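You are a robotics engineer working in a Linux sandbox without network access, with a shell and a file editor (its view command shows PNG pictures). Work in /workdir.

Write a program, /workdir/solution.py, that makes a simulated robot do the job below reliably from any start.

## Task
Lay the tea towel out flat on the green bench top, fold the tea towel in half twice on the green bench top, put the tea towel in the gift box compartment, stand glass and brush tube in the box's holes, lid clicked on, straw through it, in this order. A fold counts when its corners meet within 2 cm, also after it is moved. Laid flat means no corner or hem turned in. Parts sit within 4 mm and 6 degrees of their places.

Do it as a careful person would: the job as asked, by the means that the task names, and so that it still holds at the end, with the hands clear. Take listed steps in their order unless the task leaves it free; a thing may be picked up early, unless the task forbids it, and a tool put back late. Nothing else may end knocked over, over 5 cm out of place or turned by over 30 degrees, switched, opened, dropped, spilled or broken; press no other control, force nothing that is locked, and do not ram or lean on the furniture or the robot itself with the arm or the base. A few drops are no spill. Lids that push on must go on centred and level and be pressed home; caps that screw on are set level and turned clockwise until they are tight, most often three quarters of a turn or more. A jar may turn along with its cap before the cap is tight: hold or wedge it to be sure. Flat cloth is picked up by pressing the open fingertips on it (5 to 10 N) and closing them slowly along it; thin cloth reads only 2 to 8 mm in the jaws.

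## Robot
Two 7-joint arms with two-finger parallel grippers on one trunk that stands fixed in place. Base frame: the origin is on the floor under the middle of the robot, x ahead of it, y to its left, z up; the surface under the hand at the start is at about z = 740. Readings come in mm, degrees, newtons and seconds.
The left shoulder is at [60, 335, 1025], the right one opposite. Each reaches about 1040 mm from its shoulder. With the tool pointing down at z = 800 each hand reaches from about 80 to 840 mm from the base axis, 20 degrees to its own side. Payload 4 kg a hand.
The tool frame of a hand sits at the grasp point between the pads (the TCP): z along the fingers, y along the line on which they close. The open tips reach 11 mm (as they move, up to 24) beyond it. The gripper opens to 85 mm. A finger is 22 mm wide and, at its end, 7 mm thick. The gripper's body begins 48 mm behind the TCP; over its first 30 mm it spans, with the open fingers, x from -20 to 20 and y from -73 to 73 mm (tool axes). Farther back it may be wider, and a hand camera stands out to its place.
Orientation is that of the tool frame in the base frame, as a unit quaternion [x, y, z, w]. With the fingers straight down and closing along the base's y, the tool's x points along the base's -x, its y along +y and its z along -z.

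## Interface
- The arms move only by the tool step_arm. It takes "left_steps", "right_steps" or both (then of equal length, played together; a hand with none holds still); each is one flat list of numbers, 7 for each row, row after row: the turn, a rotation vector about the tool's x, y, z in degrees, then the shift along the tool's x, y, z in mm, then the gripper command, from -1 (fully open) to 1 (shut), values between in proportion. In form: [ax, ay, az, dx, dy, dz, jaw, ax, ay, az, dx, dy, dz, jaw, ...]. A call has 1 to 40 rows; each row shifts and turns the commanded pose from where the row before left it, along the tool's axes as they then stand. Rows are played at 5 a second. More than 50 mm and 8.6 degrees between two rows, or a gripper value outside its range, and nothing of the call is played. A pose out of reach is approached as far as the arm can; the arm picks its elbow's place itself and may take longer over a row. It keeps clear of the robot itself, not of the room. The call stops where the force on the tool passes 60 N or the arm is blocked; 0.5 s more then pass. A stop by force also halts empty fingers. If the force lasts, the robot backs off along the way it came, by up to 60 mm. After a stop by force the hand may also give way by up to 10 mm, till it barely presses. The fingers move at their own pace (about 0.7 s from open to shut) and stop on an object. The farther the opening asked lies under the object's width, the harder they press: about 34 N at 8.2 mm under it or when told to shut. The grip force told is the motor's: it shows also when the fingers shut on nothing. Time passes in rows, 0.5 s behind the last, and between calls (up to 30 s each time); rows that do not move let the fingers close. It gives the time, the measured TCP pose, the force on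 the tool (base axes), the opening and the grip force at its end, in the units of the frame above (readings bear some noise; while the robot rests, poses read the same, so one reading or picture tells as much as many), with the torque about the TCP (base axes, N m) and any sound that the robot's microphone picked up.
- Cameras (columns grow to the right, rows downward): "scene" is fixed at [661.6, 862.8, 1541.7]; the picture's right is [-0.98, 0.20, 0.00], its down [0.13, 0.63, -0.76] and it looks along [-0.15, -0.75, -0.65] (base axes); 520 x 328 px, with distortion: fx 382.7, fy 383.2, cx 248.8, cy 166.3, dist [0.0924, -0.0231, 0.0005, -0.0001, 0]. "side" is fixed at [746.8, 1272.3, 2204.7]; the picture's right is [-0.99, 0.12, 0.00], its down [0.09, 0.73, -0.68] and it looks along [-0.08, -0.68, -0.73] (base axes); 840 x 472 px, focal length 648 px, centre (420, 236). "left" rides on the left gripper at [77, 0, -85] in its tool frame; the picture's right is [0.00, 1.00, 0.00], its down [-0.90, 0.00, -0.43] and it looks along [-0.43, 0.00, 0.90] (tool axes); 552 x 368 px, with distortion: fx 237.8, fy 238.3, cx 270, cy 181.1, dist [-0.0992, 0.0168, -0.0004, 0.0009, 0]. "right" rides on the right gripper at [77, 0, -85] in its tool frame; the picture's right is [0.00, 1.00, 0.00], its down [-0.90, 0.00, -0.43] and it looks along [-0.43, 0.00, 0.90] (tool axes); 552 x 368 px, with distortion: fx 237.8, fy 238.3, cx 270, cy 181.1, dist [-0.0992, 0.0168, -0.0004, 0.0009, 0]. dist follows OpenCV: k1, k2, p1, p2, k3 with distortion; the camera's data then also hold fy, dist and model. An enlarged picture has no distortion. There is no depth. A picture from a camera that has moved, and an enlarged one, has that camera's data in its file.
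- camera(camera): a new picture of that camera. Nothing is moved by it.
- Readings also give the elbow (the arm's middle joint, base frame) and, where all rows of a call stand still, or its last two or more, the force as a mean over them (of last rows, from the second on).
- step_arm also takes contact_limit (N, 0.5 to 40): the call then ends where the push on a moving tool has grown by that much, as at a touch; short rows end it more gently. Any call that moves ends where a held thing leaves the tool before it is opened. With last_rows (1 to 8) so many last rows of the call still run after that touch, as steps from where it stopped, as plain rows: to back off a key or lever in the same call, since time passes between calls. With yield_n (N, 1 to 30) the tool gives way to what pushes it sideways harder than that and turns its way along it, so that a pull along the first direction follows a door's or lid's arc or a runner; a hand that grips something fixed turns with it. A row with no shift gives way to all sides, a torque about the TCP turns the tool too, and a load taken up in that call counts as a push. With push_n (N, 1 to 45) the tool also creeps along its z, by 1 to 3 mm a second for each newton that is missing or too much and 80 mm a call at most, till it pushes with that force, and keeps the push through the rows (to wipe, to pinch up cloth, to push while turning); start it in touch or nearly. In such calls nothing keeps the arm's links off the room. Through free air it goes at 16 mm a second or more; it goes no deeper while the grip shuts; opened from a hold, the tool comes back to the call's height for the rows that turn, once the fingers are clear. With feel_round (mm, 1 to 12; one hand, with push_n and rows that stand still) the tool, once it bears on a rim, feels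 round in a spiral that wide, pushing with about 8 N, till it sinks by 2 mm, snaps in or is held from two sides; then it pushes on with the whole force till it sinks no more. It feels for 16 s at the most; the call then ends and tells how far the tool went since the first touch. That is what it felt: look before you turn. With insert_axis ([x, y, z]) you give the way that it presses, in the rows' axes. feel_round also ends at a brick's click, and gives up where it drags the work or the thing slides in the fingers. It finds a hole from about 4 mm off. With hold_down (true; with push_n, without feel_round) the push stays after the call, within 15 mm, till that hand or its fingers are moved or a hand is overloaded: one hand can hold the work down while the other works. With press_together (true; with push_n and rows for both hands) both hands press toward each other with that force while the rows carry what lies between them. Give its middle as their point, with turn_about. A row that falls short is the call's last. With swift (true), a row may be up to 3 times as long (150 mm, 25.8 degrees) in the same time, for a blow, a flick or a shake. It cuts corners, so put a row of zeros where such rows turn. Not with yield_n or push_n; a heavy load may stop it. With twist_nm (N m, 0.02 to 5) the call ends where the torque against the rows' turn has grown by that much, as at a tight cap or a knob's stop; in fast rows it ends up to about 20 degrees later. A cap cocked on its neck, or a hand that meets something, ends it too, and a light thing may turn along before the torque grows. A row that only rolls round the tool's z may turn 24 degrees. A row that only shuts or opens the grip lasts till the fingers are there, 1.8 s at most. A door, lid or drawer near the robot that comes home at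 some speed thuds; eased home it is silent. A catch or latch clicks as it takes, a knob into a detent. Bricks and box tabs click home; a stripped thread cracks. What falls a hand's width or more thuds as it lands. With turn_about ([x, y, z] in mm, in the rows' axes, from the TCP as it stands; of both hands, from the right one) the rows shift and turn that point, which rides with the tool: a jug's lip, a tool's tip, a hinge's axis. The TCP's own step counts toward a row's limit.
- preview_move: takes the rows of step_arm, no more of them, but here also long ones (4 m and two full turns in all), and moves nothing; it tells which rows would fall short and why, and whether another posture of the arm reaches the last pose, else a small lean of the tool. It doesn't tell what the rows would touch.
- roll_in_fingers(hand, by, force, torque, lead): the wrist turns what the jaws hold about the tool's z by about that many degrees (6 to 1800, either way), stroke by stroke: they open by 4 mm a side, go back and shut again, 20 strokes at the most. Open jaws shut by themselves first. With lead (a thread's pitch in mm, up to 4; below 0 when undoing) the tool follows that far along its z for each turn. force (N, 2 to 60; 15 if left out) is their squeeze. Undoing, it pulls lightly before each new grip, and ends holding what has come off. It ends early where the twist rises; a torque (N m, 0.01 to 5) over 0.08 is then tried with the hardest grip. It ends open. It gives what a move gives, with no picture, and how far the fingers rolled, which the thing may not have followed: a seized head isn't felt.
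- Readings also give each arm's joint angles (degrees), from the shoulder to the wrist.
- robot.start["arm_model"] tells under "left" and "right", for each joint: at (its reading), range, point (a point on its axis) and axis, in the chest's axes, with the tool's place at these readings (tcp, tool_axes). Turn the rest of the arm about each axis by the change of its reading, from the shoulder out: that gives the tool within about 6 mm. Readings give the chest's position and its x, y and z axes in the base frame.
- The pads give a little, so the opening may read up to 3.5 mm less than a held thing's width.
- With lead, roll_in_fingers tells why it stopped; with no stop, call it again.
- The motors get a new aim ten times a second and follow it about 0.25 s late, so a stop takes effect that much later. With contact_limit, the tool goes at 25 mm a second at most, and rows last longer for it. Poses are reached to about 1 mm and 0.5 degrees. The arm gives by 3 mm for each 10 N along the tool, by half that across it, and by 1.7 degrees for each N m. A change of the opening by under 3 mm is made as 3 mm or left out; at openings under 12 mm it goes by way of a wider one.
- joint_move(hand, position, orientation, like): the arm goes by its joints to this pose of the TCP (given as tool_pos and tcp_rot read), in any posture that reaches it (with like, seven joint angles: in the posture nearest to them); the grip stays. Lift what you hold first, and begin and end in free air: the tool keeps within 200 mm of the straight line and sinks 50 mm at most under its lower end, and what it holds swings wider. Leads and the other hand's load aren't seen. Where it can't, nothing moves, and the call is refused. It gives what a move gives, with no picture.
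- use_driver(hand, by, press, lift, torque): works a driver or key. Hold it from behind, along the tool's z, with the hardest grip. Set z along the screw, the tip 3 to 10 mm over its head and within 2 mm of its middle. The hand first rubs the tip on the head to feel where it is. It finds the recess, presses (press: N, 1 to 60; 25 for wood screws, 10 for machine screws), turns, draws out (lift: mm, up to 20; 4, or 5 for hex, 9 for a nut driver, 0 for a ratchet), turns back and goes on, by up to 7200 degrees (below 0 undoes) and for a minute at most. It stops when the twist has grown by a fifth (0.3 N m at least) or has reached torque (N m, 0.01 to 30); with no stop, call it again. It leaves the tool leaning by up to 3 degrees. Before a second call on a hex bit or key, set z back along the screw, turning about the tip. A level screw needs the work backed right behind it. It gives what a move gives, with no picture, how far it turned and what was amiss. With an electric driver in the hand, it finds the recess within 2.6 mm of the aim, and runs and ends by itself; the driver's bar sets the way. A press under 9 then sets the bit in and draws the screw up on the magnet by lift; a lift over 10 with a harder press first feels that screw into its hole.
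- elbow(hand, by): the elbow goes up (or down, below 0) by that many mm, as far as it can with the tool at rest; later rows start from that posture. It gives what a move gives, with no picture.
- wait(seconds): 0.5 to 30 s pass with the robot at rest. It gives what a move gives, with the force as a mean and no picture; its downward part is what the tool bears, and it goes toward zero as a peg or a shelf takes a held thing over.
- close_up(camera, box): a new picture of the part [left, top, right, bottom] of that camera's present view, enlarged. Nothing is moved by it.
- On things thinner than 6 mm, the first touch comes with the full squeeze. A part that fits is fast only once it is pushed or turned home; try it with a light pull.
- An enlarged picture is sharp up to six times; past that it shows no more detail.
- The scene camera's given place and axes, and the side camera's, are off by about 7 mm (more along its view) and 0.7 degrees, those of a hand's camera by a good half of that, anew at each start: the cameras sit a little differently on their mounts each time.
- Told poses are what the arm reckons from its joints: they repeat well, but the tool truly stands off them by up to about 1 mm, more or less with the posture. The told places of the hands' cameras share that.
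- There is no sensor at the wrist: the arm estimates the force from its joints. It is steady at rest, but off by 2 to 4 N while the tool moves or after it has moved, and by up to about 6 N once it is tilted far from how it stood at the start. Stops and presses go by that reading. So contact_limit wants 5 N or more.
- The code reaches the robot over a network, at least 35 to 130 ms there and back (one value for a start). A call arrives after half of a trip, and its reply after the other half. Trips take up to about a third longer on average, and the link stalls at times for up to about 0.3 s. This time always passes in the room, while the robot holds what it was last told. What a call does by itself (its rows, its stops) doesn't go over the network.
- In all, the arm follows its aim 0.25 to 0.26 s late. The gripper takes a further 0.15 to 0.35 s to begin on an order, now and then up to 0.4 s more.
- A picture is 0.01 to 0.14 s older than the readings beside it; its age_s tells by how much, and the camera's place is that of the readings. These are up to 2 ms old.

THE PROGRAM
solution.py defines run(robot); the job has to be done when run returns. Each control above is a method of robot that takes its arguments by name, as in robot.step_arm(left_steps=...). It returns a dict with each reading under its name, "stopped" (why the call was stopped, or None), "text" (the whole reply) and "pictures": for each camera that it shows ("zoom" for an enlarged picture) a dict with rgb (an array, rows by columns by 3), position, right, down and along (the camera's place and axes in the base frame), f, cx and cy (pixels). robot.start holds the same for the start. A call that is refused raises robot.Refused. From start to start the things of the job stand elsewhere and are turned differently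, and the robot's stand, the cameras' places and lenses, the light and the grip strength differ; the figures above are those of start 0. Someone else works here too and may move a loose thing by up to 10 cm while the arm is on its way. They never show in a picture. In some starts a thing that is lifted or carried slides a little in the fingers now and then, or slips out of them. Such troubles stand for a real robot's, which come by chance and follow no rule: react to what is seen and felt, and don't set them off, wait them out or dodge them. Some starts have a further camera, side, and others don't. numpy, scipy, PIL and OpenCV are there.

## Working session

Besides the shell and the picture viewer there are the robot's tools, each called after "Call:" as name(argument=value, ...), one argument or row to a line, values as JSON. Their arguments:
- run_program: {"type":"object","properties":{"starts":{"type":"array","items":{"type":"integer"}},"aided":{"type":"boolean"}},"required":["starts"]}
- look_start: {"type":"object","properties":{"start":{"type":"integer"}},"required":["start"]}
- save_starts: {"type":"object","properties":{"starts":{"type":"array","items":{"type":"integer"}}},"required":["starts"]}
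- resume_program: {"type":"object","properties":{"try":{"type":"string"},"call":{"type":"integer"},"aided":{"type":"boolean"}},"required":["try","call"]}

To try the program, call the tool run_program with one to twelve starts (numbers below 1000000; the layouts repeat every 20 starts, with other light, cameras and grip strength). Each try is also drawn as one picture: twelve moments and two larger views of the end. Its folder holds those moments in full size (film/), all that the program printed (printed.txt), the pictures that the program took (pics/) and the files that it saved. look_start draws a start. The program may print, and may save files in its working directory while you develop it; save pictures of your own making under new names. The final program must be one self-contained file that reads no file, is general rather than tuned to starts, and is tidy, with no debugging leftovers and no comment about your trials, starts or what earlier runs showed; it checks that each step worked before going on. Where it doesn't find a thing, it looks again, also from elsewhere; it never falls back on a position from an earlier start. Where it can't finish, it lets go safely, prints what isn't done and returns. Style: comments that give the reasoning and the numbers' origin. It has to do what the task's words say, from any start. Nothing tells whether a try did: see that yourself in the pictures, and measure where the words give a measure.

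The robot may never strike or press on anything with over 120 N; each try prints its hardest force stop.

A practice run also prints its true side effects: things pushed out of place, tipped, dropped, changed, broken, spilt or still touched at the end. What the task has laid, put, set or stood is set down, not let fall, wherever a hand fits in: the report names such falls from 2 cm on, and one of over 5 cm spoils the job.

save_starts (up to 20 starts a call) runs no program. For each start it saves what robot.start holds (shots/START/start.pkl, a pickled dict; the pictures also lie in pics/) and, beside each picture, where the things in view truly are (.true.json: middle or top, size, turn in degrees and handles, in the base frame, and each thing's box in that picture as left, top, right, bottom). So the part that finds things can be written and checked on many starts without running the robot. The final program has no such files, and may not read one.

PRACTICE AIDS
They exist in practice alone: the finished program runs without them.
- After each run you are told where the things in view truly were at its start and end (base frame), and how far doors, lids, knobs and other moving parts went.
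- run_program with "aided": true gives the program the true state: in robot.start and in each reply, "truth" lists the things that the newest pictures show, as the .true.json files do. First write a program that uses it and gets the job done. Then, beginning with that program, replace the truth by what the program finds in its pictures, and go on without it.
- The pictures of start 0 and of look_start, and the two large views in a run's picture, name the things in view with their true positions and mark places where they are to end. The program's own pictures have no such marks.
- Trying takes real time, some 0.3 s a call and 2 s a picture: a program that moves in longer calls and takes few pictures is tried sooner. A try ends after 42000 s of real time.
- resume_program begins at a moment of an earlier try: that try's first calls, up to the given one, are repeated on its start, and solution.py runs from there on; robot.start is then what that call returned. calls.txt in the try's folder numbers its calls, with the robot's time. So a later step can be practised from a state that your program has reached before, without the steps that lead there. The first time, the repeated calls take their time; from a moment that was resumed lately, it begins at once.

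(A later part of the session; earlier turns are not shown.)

View /workdir/v/m.png

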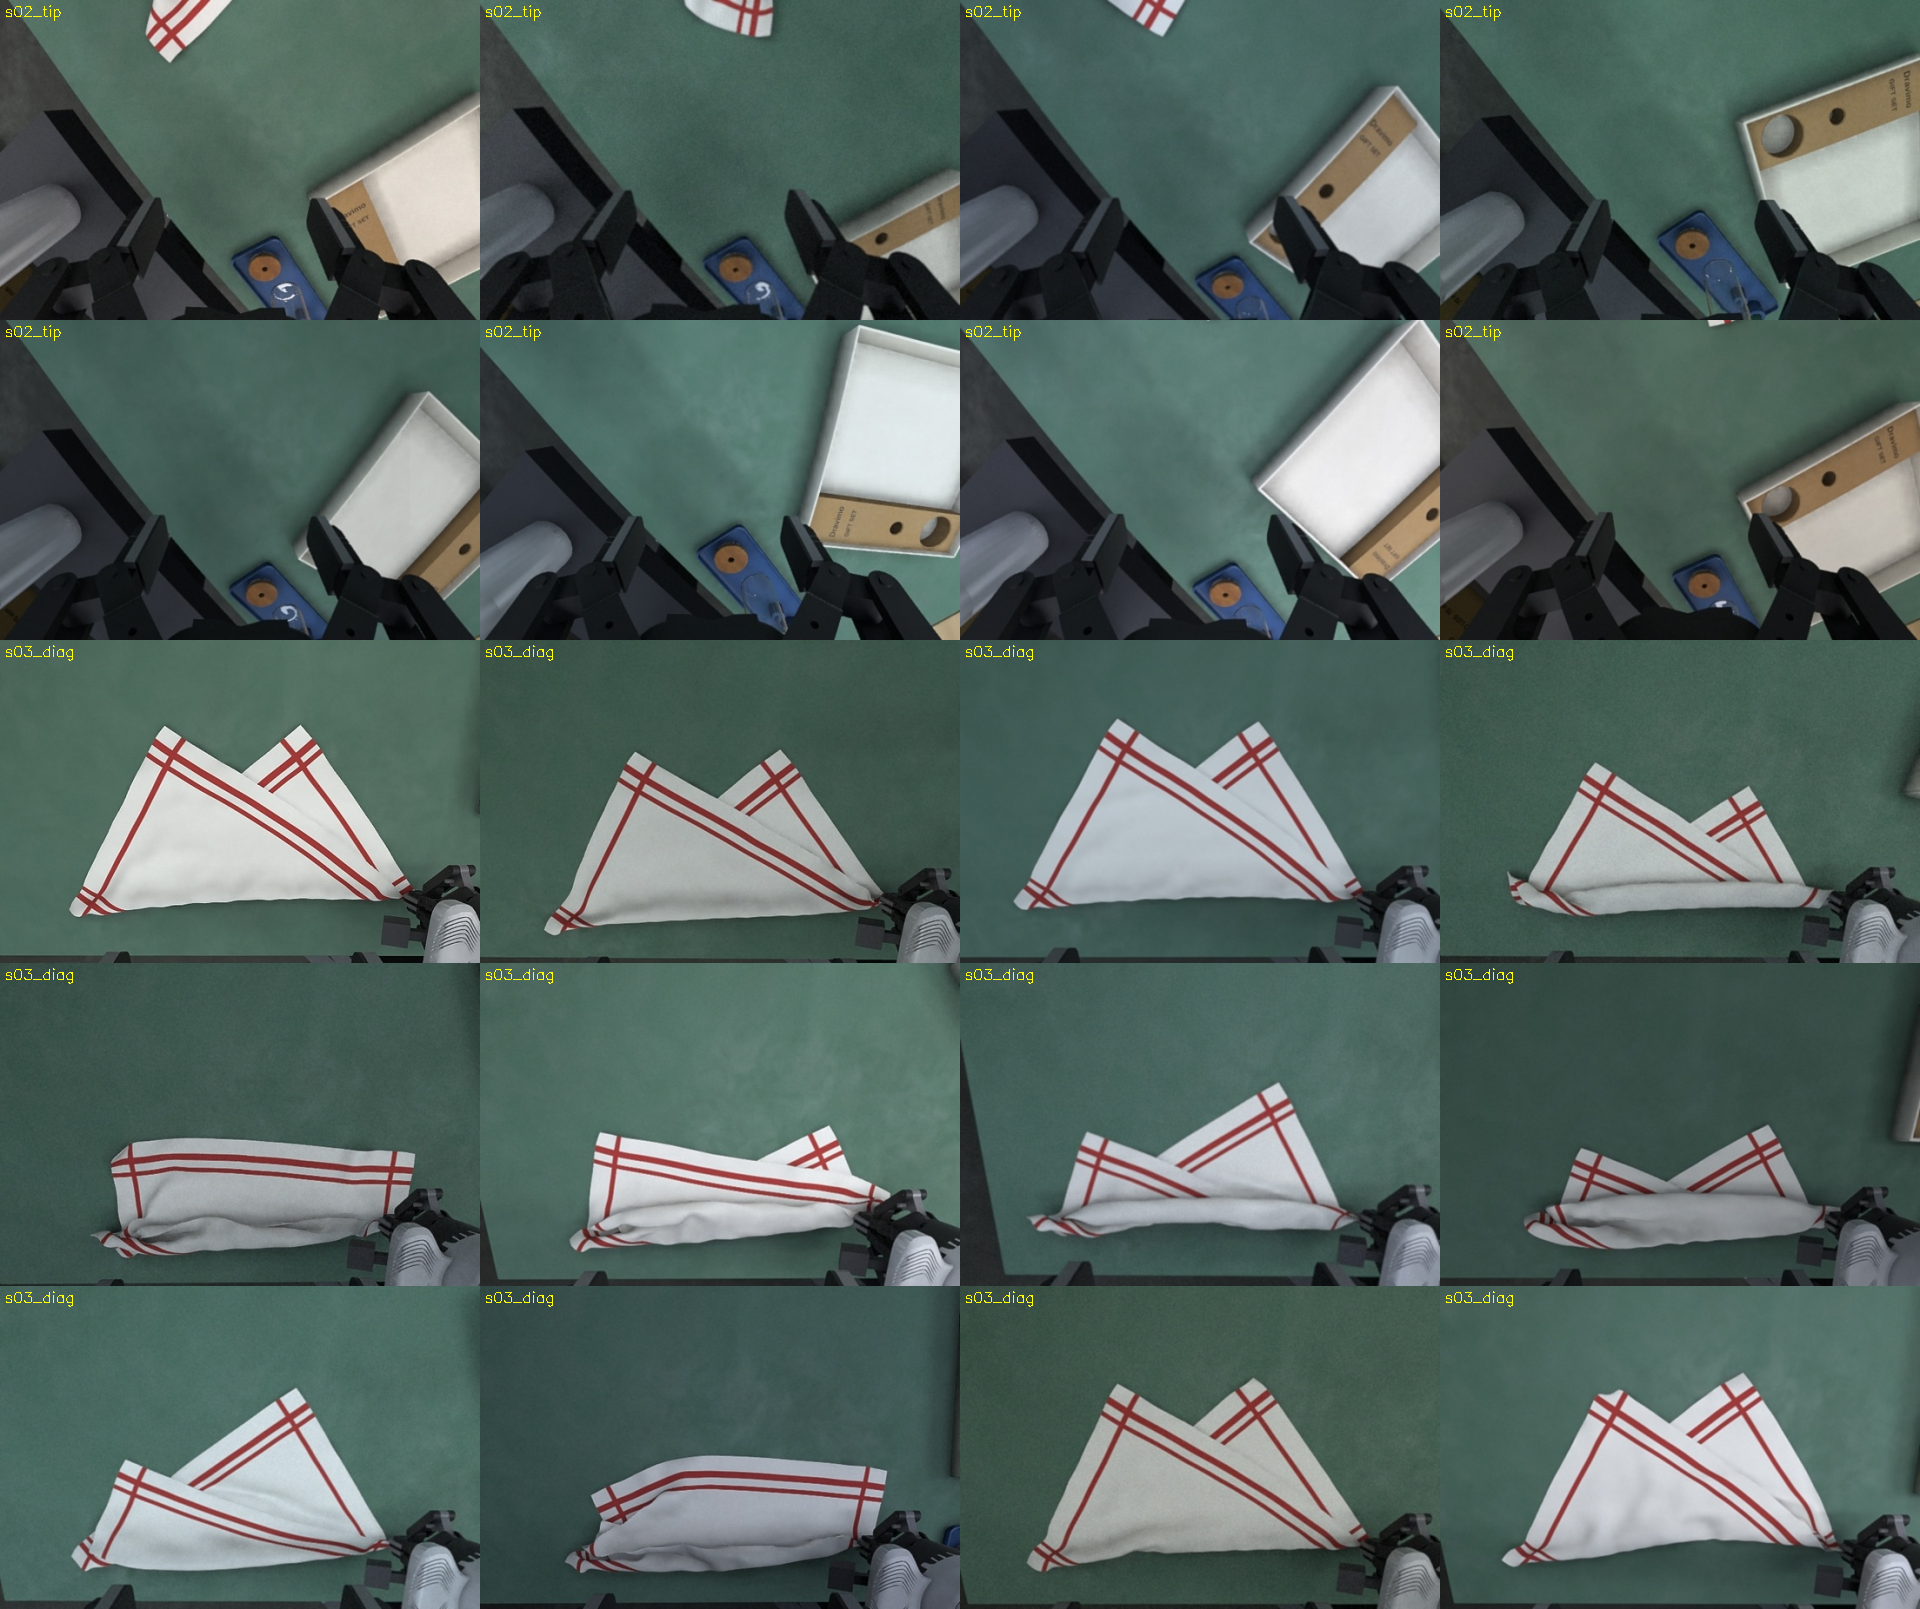

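View /workdir/v/m2.png

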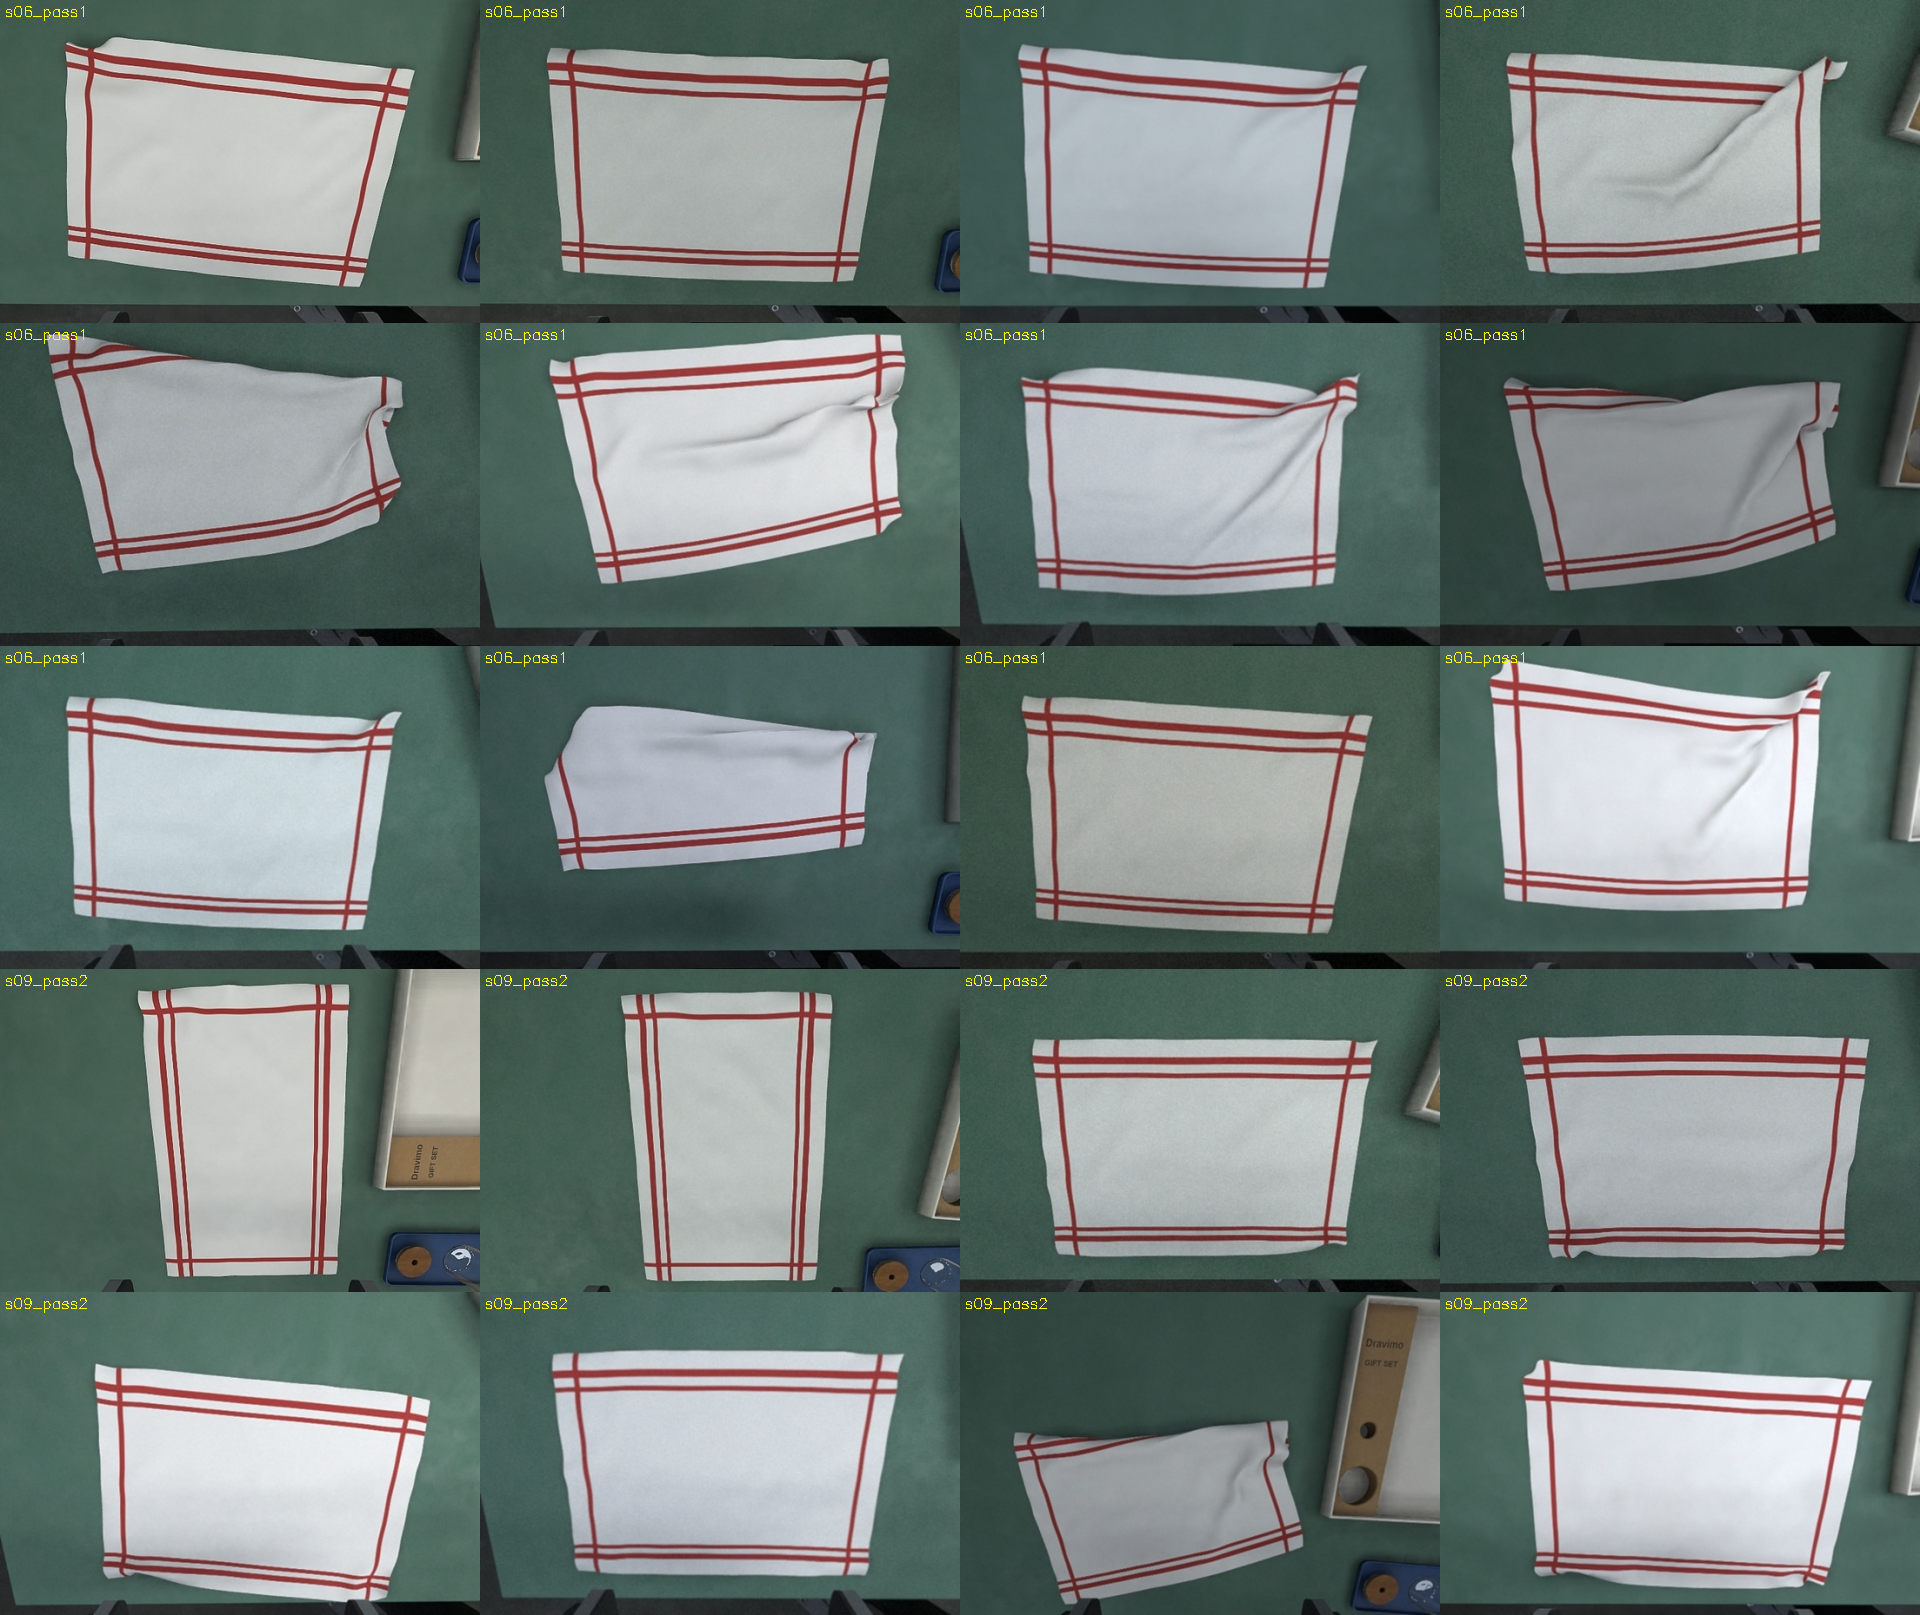

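```bash
cd /workdir; ls; ls f dev; wc -l f/*.py; cat f/a_head.py f/b_picture.py f/c_arms.py
```

```text
__pycache__
dev
f
pics
runs
shots
solution.py
start0
v
dev:
base.py
clamp.py
cloth.py
colstat.py
dry10.py
dry11.py
dry5.py
dry6.py
dry8.py
dry9.py
exp10a.py
exp11a.py
exp2.py
exp3.py
exp4.py
exp5.py
exp6.py
exp7.py
exp8.py
exp9a.py
fake.py
geo.py
holes.py
kin.py
lp.py
mont.py
rect.py
second.py
sum4.sh
survey.py
tfind.py
var.sh

f:
a_head.py
b_picture.py
build.sh
c_arms.py
d_eyes.py
e_scene.py
h_rigid.py
t_rigid.py
   57 f/a_head.py
   85 f/b_picture.py
  139 f/c_arms.py
  168 f/d_eyes.py
   61 f/e_scene.py
  203 f/h_rigid.py
    8 f/t_rigid.py
  721 total
"""Pack a gift box: flatten and twice fold a tea towel, then stand glass, brush tube, lid and straw."""
import re
from collections import namedtuple

import cv2
import numpy as np
from scipy.optimize import least_squares
from scipy.spatial.transform import Rotation

BENCH = 740.0
SHOULDER = {'left': np.array([60., 335., 1025.]), 'right': np.array([60., -335., 1025.])}
HANDS = ('left', 'right')
KEEP = np.nan  # in an aim: leave this value as it is


class Failed(Exception):
    """A step did not work."""


# ---------------------------------------------------------------- plane geometry

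def unit(v):
    v = np.asarray(v, float)
    return v / (np.linalg.norm(v) + 1e-9)


def length(v):
    return float(np.linalg.norm(v))


def toward(angle):
    """Unit vector(s) of a heading in degrees."""
    return np.stack([np.cos(np.radians(angle)), np.sin(np.radians(angle))], -1)


def heading(v):
    return float(np.degrees(np.arctan2(v[1], v[0])))


def left_of(v):
    return np.array([-v[1], v[0]])


def turned(v, angle):
    c, s = toward(angle)
    return np.array([c * v[0] - s * v[1], s * v[0] + c * v[1]])


def nearest(angle, to, period=360):
    """The angle, changed by whole periods so that it comes nearest to another."""
    return to + (angle - to + period / 2) % period - period / 2


import time, pickle, traceback  #DBG
T0 = time.time(); CFG = {}; NSHOT = [0]  #DBG
def log(*a):  #DBG
    open('log.txt', 'a').write(' '.join(str(np.round(x, 1).tolist()) if isinstance(x, (np.ndarray, float)) else str(x) for x in a) + '\n')  #DBG
# ---------------------------------------------------------------- pictures

class Picture:
    """One camera picture with its geometry. mount is the camera's shift (mm) and turn (degrees)
    against its told place, in its own axes."""

    def __init__(self, data, mount=np.zeros(6), gain=np.ones(3)):
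        self.data = data
        self.rgb = data['rgb'].astype(np.float32) * np.float32(gain) if 'rgb' in data else None
        told = np.array([data['right'], data['down'], data['along']], float)
        self.position = np.array(data['position'], float) + mount[:3] @ told
        self.axes = Rotation.from_rotvec(mount[3:], degrees=True).as_matrix() @ told
        self.focal = np.array([data['f'], data.get('fy', data['f'])])
        self.centre = np.array([data['cx'], data['cy']])
        self.dist = np.array(data.get('dist', np.zeros(5)), float)

    def _bend(self, q):
        k1, k2, p1, p2, _ = self.dist
        x, y = q[..., 0], q[..., 1]
        r2 = x * x + y * y
        g = 1 + k1 * r2 + k2 * r2 * r2
        return np.stack([x * g + 2 * p1 * x * y + p2 * (r2 + 2 * x * x),
                         y * g + p1 * (r2 + 2 * y * y) + 2 * p2 * x * y], -1)

    def pixel(self, xy, z):
        """Where points at height z show; points behind or far beside the view land off the picture."""
        xy = np.asarray(xy, float)
        d = (np.concatenate([xy, np.broadcast_to(z, xy.shape[:-1])[..., None]], -1) - self.position) @ self.axes.T
        q = np.clip(d[..., :2] / np.maximum(d[..., 2:], 1e-3), -3, 3)
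        return self.centre + self.focal * self._bend(q)

    def place(self, pixel, z):
        """The points at height z that show at these pixels."""
        seen = (np.asarray(pixel, float) - self.centre) / self.focal
        q = seen
        for _ in range(8):
            q = q + seen - self._bend(q)
        ray = q @ self.axes[:2] + self.axes[2]
        return self.position[:2] + ray[..., :2] * ((z - self.position[2]) / ray[..., 2:])

    def colour(self, xy, z):
        """Colours on a 2D array of points at height z; NaN outside the picture."""
        uv = (self.pixel(xy, z) - 0.5).astype(np.float32)
        return cv2.remap(self.rgb, uv[..., 0], uv[..., 1], cv2.INTER_LINEAR, borderValue=(np.nan,) * 3)

    def circle(self, near, z, radius, search, line=0.0):
        """Finds a level circle within search mm of near: an edge, or a dark line that many mm wide.
        Gives its centre, the share of its round that was seen, its radius and the points seen."""
        step = max(0.25, (self.position[2] - z) / self.focal[0] / 2)
        smooth = max(2 * step, 0.6)

        def strength(centres, radii, angles):
            rays = toward(angles)[:, None, :]
            at = lambda more: self.colour((centres[:, None, None, :] + rays * (radii + more)[:, None])
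                                          .reshape(len(centres), -1, 2), z)
            if line:
                inside = (at(-line / 3) + at(0) + at(line / 3)) / 3
                s = (np.minimum(at(-line - smooth / 2), at(line + smooth / 2)) - inside).mean(-1)
            else:
                s = np.linalg.norm(at(smooth) - at(-smooth), axis=-1)
            return np.nan_to_num(s).clip(0).reshape(len(centres), len(angles), len(radii))

        # The votes saturate, so that a whole faint circle beats a part of a strong one.
        span = np.arange(-search, search + 0.01, smooth)
        grid = np.stack(np.meshgrid(span, span), -1).reshape(-1, 2)[:32000] + near
        votes = np.tanh(strength(grid, np.array([radius]), np.arange(0, 360, 10.)) / 25).mean((1, 2))
        centre, size = grid[np.argmax(votes)], radius
        angles = np.arange(0, 360, 5.)
        for band in (2.5 * smooth, 2 * smooth):
            radii = size + np.linspace(-band, band, 21)
            s = strength(centre[None], radii, angles)[0]
            top = s.argmax(1)
            good = (s.max(1) > 10) & (top > 0) & (top < 20)
            if good.sum() < 15:
                return centre, 0.0, size, None
            weight = (s - 0.7 * s.max(1, keepdims=True)).clip(0) * (abs(np.arange(21) - top[:, None]) < 6) + 1e-9
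            points = (centre + toward(angles) * (weight @ radii / weight.sum(1))[:, None])[good]
            miss = lambda p: np.linalg.norm(points - p[:2], axis=1) - p[2]
            fit = least_squares(lambda p: np.r_[miss(p), 0.5 * (p[2] - radius)], [*centre, size],
                                loss='cauchy', f_scale=0.3 * smooth).x
            centre, size = fit[:2], fit[2]
        on = abs(miss(fit)) < 0.8 * smooth
        return centre, on.sum() / len(angles), size, points[on]


# ---------------------------------------------------------------- arms
# An aim is [x, y, z, yaw, lean x, lean y, opening]: the TCP, the hand's turn about the vertical
# (its camera then lies toward yaw + 180), the way and angle by which the fingers point off the
# vertical, and the opening. Yaws do not wrap: the left wrist turns through about 60..330 degrees,
# the right one through -330..-60.

CAMERA = np.array([77., 0., -85.])  # in the tool frame
CAMERA_TILT = 25.5  # a hand leaned by this much toward its camera's side looks straight down
WRIST_BACK = 309.5  # from the TCP to the wrist's centre, by the arm model
WRIST_REACH = 710.0  # shoulder to wrist: 735 with the elbow straight, less a reserve


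def orientation(yaw, lean_x=0., lean_y=0.):
    return (Rotation.from_rotvec([lean_y, -lean_x, 0], degrees=True)
            * Rotation.from_euler('z', yaw, degrees=True) * Rotation.from_quat([0, 1, 0, 0]))


def finger_axis(lean):
    return orientation(0, *lean).apply([0, 0, 1])


def tip_length(opening):
    """How far the fingertips reach beyond the TCP: 24 shut and 11 open, as they swing on 57 mm links."""
    return 24 - 57.15 + np.sqrt(57.15 ** 2 - (opening / 2 - 5.5) ** 2)


def lean_to_reach(hand, point, lean=(0., 0.), way=None, reach=WRIST_REACH):
    """The lean, increased along way (away from the shoulder if None) until the point is in reach."""
    way = unit(np.asarray(point[:2]) - SHOULDER[hand][:2] if way is None else way)
    leans = [np.asarray(lean) + more * way for more in range(60)]
    needs = [length(point - WRIST_BACK * finger_axis(l) - SHOULDER[hand]) for l in leans]
    return leans[int(np.argmin(np.maximum(needs, reach)))]


def view_aim(xy, z, yaw, tilt=CAMERA_TILT, opening=85.):
    """The aim that puts the hand's camera at xy, z."""
    lean = -tilt * toward(yaw)
    return np.array([*(np.array([*xy, z]) - orientation(yaw, *lean).apply(CAMERA)), yaw, *lean, opening])


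class Arms:
    """Plays paths of aims as rows of step_arm."""

    def __init__(self, robot):
        self.robot, self.state, self.heard = robot, robot.start, ''
        self.aim = {}
        for hand in HANDS:
            # The last joint's angle, counted from the forearm's heading, tells on which turn the yaw is.
            roll = (180 - self.state[hand + '_joint angles'][6]) * (1 if hand == 'left' else -1)
            yaw = heading(self.position(hand) - self.state[hand + '_elbow']) + roll
            self.aim[hand] = np.array([0, 0, 0, yaw, 0, 0, self.opening(hand)], float)
            self._aim_as_measured(hand)

    def position(self, hand):
        return np.array(self.state[hand + '_tool_pos'], float)

    def rotation(self, hand):
        return Rotation.from_quat(self.state[hand + '_tcp_rot'])

    def opening(self, hand):
        return self.state[hand + '_gripper_width']

    def force(self, hand):
        return np.array(self.state[hand + '_wrist_force'], float)

    def tip(self, hand):
        return self.position(hand) + self.rotation(hand).apply([0, 0, tip_length(self.aim[hand][6])])

    def shifted(self, hand, dx=0., dy=0., dz=0., opening=KEEP):
        return np.array([*(self.aim[hand][:3] + [dx, dy, dz]), *self.aim[hand][3:6], opening])

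    def _aim_as_measured(self, hand):
        down = self.rotation(hand).apply([0, 0, 1])
        lean = unit(down[:2]) * np.degrees(np.arccos(min(1, -down[2])))
        yaw = 180 - (orientation(180, *lean).inv() * self.rotation(hand)).as_rotvec(degrees=True)[2]
        self.aim[hand] = np.array([*self.position(hand), nearest(yaw, self.aim[hand][3]), *lean, self.aim[hand][6]])

    def _rows(self, paths, speed):
        """Cuts the paths into rows of at most speed mm and 8 degrees; the hands reach their aims together."""
        rows = {hand: [self.aim[hand]] for hand in paths}
        for k in range(max(map(len, paths.values()))):
            steps = {hand: np.nan_to_num(path[min(k, len(path) - 1)] - rows[hand][-1]) for hand, path in paths.items()}
            pace = speed[k] if np.ndim(speed) else speed
            count = int(np.ceil(max(max(1, length(s[:3]) / pace, length(s[3:6]) / 8) for s in steps.values()) - 1e-6))
            for hand, step in steps.items():
                start = rows[hand][-1]
                rows[hand] += [start + step * (i + 1) / count for i in range(count)]
        return {hand: aims[1:] for hand, aims in rows.items()}

    def _play(self, rows, **options):
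        for hand, aims in rows.items():
            steps = []
            for aim in aims:
                into_tool = orientation(*self.aim[hand][3:6]).inv()
                steps += [*(into_tool * orientation(*aim[3:6])).as_rotvec(degrees=True),
                          *into_tool.apply(aim[:3] - self.aim[hand][:3]), np.clip(1 - aim[6] / 42.5, -1, 1)]
                self.aim[hand] = aim.copy()
            options[hand + '_steps'] = [float(s) for s in steps]
        self.state = self.robot.step_arm(**options)
        self.heard += str(self.state.get('heard', ''))
        if self.state['stopped'] and 'as much as was asked' not in self.state['stopped']: log('  STOP', self.state['stopped'][:150])  #DBG
        extra = [l for l in self.state['text'].split('\n') if not l.startswith(('left_', 'right_', 'time_s', 'chest', 'truth', 'left joints', 'right joints', 'stopped in', 'stops so far'))]  #DBG
        if extra: log('  TEXT', ' | '.join(extra)[:300])  #DBG
        return self.state['stopped']

    def move(self, speed=45, rest=0, keep=False, may_stop=False, left=None, right=None, **options):
        """Moves through the aims of one hand or both and rests for so many rows. With keep, the next move
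        goes on from the commanded pose, which keeps up a press; else from the measured one, which
        takes up the arm's error. Gives the reason of a stop; without may_stop, a stop is a failure."""
        paths = {hand: np.atleast_2d(np.array(path, float))
                 for hand, path in zip(HANDS, (left, right)) if path is not None}
        rows = {hand: aims + aims[-1:] * rest for hand, aims in self._rows(paths, speed).items()}
        stop = None
        while not stop and any(rows.values()):
            part = {hand: aims[:40] for hand, aims in rows.items()}
            stop, done = self._play(part, **options), 40
            if stop:
                row = re.search(r'row (\d+)', stop)
                done = int(row.group(1)) if row else 1
                for hand, aims in part.items():
                    self.aim[hand][[3, 6]] = aims[min(max(done, 1), len(aims)) - 1][[3, 6]]
                    self._aim_as_measured(hand)
            elif not options and any(length(self.position(h) - self.aim[h][:3]) > 14 for h in part):
                stop = 'the arm does not reach its aim'
                log('  SHORT', [(h, self.position(h), self.aim[h].round(), self.state[h + '_joint angles']) for h in part])  #DBG
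            rows = {hand: aims[done:] for hand, aims in rows.items()}
            if stop and 'left the tool' in stop:
                # Also told when cloth merely shifts in the jaws: go on, the callers check their grips.
                stop = None
                if any(rows.values()):
                    rows = self._rows({hand: np.array(aims) for hand, aims in rows.items()}, 49)
        if stop or not (keep or 'contact_limit' in options):
            for hand in paths:
                self._aim_as_measured(hand)
        if stop and not may_stop:
            raise Failed(stop)
        return stop
```

```bash
cd /workdir; cat f/d_eyes.py f/e_scene.py
```

```text
# ---------------------------------------------------------------- finding things
# Pictures are balanced so that the bench has this colour; the classes are then told by the ratios
# red/green and blue/green: bench 0.75 and 0.91, insert 1.2 and 0.74, lid 1.42 and 0.68, tray 0.68 and 1.55.

BENCH_COLOUR = np.array([78., 104., 95.])


def ratios(rgb):
    green = np.maximum(rgb[..., 1], 1)
    return rgb[..., 0] / green, rgb[..., 2] / green, green


def is_green(rgb):
    r, b, g = ratios(rgb)
    return (r < 0.86) & (b < 1.15) & (g > 25)


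def is_white(rgb):
    r, b, g = ratios(rgb)
    return (abs(r - 1) < 0.12) & (abs(b - 1) < 0.13) & (g > 95)


def is_brown(rgb):
    r, b, g = ratios(rgb)
    return (r > 1.08) & (r < 1.33) & (b < 0.85) & (g > 55)


def is_orange(rgb):
    r, b, g = ratios(rgb)
    return (r > 1.28) & (b < 0.82) & (g > 35)


def is_blue(rgb):
    r, b, g = ratios(rgb)
    return (b > 1.25) & (r < 0.85) & (g > 25)


def is_dark(rgb):
    return np.nan_to_num(rgb.max(-1), nan=255) < 55


def is_dark_line(rgb):
    grey = np.nan_to_num(rgb.mean(-1), nan=80)
    return np.tanh(cv2.morphologyEx(grey, cv2.MORPH_BLACKHAT, np.ones((9, 9))) / 25)


def square(centre, half, step):
    """A 2D array of points round centre; rows run along -x and columns along -y, as seen from above."""
    span = np.arange(half, -half - 0.01, -step)
    return np.stack(np.meshgrid(span, span, indexing='ij'), -1) + centre


def blobs(mask, grid):
    """The points of each connected patch, the largest first."""
    count, labels, stats, _ = cv2.connectedComponentsWithStats(mask.astype(np.uint8))
    return [grid[labels == i] for i in 1 + np.argsort(-stats[1:, cv2.CC_STAT_AREA])[:8]]


def rectangle(points):
    """Centre, long axis, length and width of the smallest rectangle round the points."""
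    centre, (a, b), angle = cv2.minAreaRect(points.astype(np.float32))
    return np.array(centre), toward(angle if a >= b else angle + 90), max(a, b), min(a, b)


# A round feature: its height and radius (as triangulated from the hand cameras), the width of its
# line if it shows as one, its colour class, and the radii between which that class holds and fails.
Round = namedtuple('Round', 'name z radius line colour holds fails')
BIG_HOLE = Round("the glass's hole", 770, 29.5, 0, is_brown, (31, 34), (0, 18))
SMALL_HOLE = Round("the tube's hole", 770, 11.5, 0, is_brown, (13, 20), (0, 10))
GLASS = Round('the glass', 857, 25.45, 1.8, is_dark_line, (24.6, 26), (20, 23))
TUBE = Round('the brush tube', 857, 10.5, 0, is_white, (0, 9), (13, 18))
LID = Round('the lid', 762, 27.5, 0, is_orange, (8, 25), (30, 35))
STRAW = Round('the straw', 900, 3.15, 0, is_dark, (0, 2.4), (3.4, 6))

Sight = namedtuple('Sight', 'xy z pixels')


def find_round(picture, thing, near, search, z=None, share=0.5):
    """Looks for a round feature within search mm of near, first by its colours and then by its edge.
    Gives its centre at the expected height, and the height that its apparent size tells; or None."""
    z = thing.z if z is None else z
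    step = float(np.clip(thing.radius / 8, 0.4, 0.6 if thing.line else 1.5))
    outer = max(thing.holds[1], thing.fails[1])
    grid = square(near, search + outer, step)
    radii = np.linalg.norm(square(0, step * np.ceil(outer / step), step), axis=-1)
    holds, fails = [(radii >= low) & (radii <= high) for low, high in (thing.holds, thing.fails)]
    match = cv2.filter2D(thing.colour(picture.colour(grid, z)).astype(np.float32), -1,
                         holds / holds.sum() - fails / fails.sum(), borderType=cv2.BORDER_CONSTANT)
    match[np.linalg.norm(grid - near, axis=-1) > search] = 0
    for _ in range(3):
        guess = grid.reshape(-1, 2)[match.argmax()]
        if match.max() < 0.15:
            break
        centre, seen, radius, points = picture.circle(guess, z, thing.radius, min(5, thing.radius * 0.6), thing.line)
        if CFG.get('verbose'): log('    round', thing.name, 'match', round(float(match.max()), 2), guess, centre, 'seen', round(seen, 2), 'r', round(radius, 2))  #DBG
        if seen >= share and abs(radius - thing.radius) < 0.6 + 0.03 * thing.radius:
            above = picture.position[2]
            return Sight(centre, above - (above - z) * thing.radius / radius, picture.pixel(points, z))
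        match[np.linalg.norm(grid - guess, axis=-1) < 6] = 0
    return None


class Eyes:
    """The hand cameras, with their mounts and colour balance as learnt."""

    def __init__(self, arms):
        self.arms = arms
        self.mount = {hand: np.zeros(6) for hand in HANDS}
        self.gain = {hand: np.ones(3) for hand in HANDS}
        self.truth = {}  #DBG

    def _picture(self, hand, reply):
        data = next(iter(reply['pictures'].values()))
        rgb = data['rgb'][::3, ::3].astype(float)
        bench = rgb[is_green(rgb * self.gain[hand]) & (rgb[..., 1] > 45)]
        if len(bench) > rgb[..., 0].size / 10:
            self.gain[hand] = BENCH_COLOUR / np.median(bench, axis=0)
        NSHOT[0] += 1; self.truth.update({t['name']: t for t in reply.get('truth', [])}); self.fresh = {t['name']: t for t in reply.get('truth', [])}  #DBG
        tag = CFG.pop('tag', ''); cv2.imwrite(f's{NSHOT[0]:02d}_{tag}.png', data['rgb'][..., ::-1])  #DBG
        pickle.dump(dict(data={k: v for k, v in data.items() if k != 'rgb'}, mount=self.mount[hand], gain=self.gain[hand], truth=self.fresh, hand=hand, aim=self.arms.aim, t=self.arms.state['time_s']), open(f's{NSHOT[0]:02d}_{tag}.pkl', 'wb'))  #DBG
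        return Picture(data, self.mount[hand], self.gain[hand])

    def wide(self, hand='left'):
        return self._picture(hand, self.arms.robot.camera(camera=hand))

    def close(self, xy, z, half, hand='left'):
        """An enlarged picture that shows about half mm all round a point."""
        rotation = self.arms.rotation(hand)
        c, s = toward(CAMERA_TILT)
        axes = rotation.apply([[0, 1, 0], [-c, 0, -s], [-s, 0, c]])
        x, y, depth = axes @ (np.array([*xy, z]) - self.arms.position(hand) - rotation.apply(CAMERA))
        scale = 238 / max(depth, 30)  # the focal length in pixels, near enough to frame the picture
        size = int(np.clip(half * scale, 46, 183))
        u, v = int(np.clip(276 + x * scale, size, 551 - size)), int(np.clip(184 + y * scale, size, 367 - size))
        return self._picture(hand, self.arms.robot.close_up(camera=hand, box=[u - size, v - size, u + size, v + size]))

    def calibrate(self, hand, tray):
        """A camera sits up to 8 mm off its told place. Three views of the parts in the tray, from
        different sides and heights, agree only with the true mount."""
        things, sights = (LID, TUBE, GLASS), []
        for yaw, height in ((90, 1090), (170, 1120), (250, 1075)):
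            self.arms.move(**{hand: view_aim(tray + [20, 0], height, yaw if hand == 'left' else -yaw, tilt=14)})
            CFG['tag'] = 'calib'  #DBG
            picture = self.close(tray, 810, 175, hand)
            bare = {key: value for key, value in picture.data.items() if key != 'rgb'}
            sights += [(k, bare, sight) for k, thing in enumerate(things)
                       if (sight := find_round(picture, thing, tray, 160))]
        if len(sights) < 5:
            return False

        def misses(p):
            # The priors are the stated spreads (4 mm, 0.4 degrees) against 0.5 mm for an edge point.
            out = [p[:3] / 8, p[3:6] / 0.8]
            for k, bare, sight in sights:
                points = Picture(bare, p[:6]).place(sight.pixels, things[k].z)
                out.append((np.linalg.norm(points - p[6 + 2 * k:8 + 2 * k], axis=1) - things[k].radius) / 2)
            return np.concatenate(out)

        first = {k: sight.xy for k, _, sight in sights}
        fit = least_squares(misses, np.r_[np.zeros(6), np.ravel([first.get(k, tray) for k in range(3)])],
                            loss='soft_l1', f_scale=0.3)
        log('calib', hand, fit.x[:6].round(2).tolist(), len(sights), 'rms', round(2 * np.sqrt(np.mean(fit.fun[6:] ** 2)), 2), [(fit.x[6 + 2 * k:8 + 2 * k] - self.truth[n]['centre'][:2]).round(1).tolist() for k, n in enumerate(('dark gift lid', 'green brush tube', 'gift glass')) if n in self.truth])  #DBG
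        if 2 * np.sqrt(np.mean(fit.fun[6:] ** 2)) > 0.7:
            return False
        self.mount[hand] = fit.x[:6]
        return True


# ---------------------------------------------------------------- box and tray

# big and small are the holes; axis points from the insert into the compartment.
Box = namedtuple('Box', 'big small axis insert compartment corners')
Tray = namedtuple('Tray', 'centre axis corners')
PARKED = [400, -430, 1080, -150, 0, 0, 85]  # the right hand, out of the left one's way and view
LOOKOUTS = ((520, 80), (480, -100), (600, 200))


def corners_of(centre, axis, long, wide):
    return np.array([centre + a * long / 2 * axis + b * wide / 2 * left_of(axis) for a in (-1, 1) for b in (-1, 1)])


def box_in(eyes, picture):
    """The box, told by its brown insert (280 x 70) and the two holes in it, 80 mm apart; or None."""
    grid = square(np.array([560., 50.]), 480, 2)
    for points in blobs(is_brown(picture.colour(grid, BIG_HOLE.z)), grid):
        middle, along, long, wide = rectangle(points)
        if not (200 < long < 320 and 45 < wide < 110):
            continue
        CFG['tag'] = 'insert'  #DBG
        closer = eyes.close(middle, BIG_HOLE.z, 165)
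        big = find_round(closer, BIG_HOLE, middle, 130)
        small = big and find_round(closer, SMALL_HOLE, big.xy + 80 * np.sign((middle - big.xy) @ along) * along, 20)
        if small:
            along = unit(small.xy - big.xy)
            insert = small.xy + 15.5 * along
            sides = [picture.colour(square(insert + 100 * sign * left_of(along), 30, 3), BENCH + 10) for sign in (1, -1)]
            axis = left_of(along) * (1 if is_white(sides[0]).mean() > is_white(sides[1]).mean() else -1)
            # The box is 300 x 290; its middle lies 109 mm and the compartment's 145 mm from the holes' line.
            return Box(big.xy, small.xy, axis, insert, insert + 145 * axis, corners_of(insert + 109 * axis, axis, 300, 290))
    return None


def tray_in(picture):
    """The blue tray (280 x 95), its axis pointing away from the lid's end, else to the right; or None."""
    grid = square(np.array([500., 0.]), 400, 2)
    blue = cv2.morphologyEx(is_blue(picture.colour(grid, BENCH + 10)).astype(np.uint8), cv2.MORPH_CLOSE, np.ones((9, 9)))
    for points in blobs(blue, grid):
        centre, axis, long, wide = rectangle(points)
        if 240 < long < 330 and 75 < wide < 130:
            lid = [is_orange(picture.colour(square(centre + s * 100 * axis, 20, 2), LID.z)).mean() for s in (1, -1)]
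            axis = axis * (np.sign(lid[1] - lid[0]) if max(lid) > 0.3 else -np.sign(axis[1]))
            return Tray(centre, axis, corners_of(centre, axis, 280, 95))
    return None


def survey(arms, eyes):
    """Finds box and tray from high above, from further places if need be."""
    box = tray = None
    for place in LOOKOUTS:
        arms.move(left=view_aim(place, 1280, 165), right=PARKED)
        CFG['tag'] = 'survey'  #DBG
        picture = eyes.wide()
        box, tray = box or box_in(eyes, picture), tray or tray_in(picture)
        if box and tray:
            log('survey box', box.compartment, heading(box.axis), 'tray', tray.centre, heading(tray.axis), 'true', [(eyes.truth[n].get('top') or eyes.truth[n]['centre'])[:2] + [eyes.truth[n]['yaw']] for n in ('gift box compartment', 'narrow parts tray') if n in eyes.truth])  #DBG
            return box, tray
    raise Failed('the %s was not found' % ('tray' if box else 'gift box'))
```

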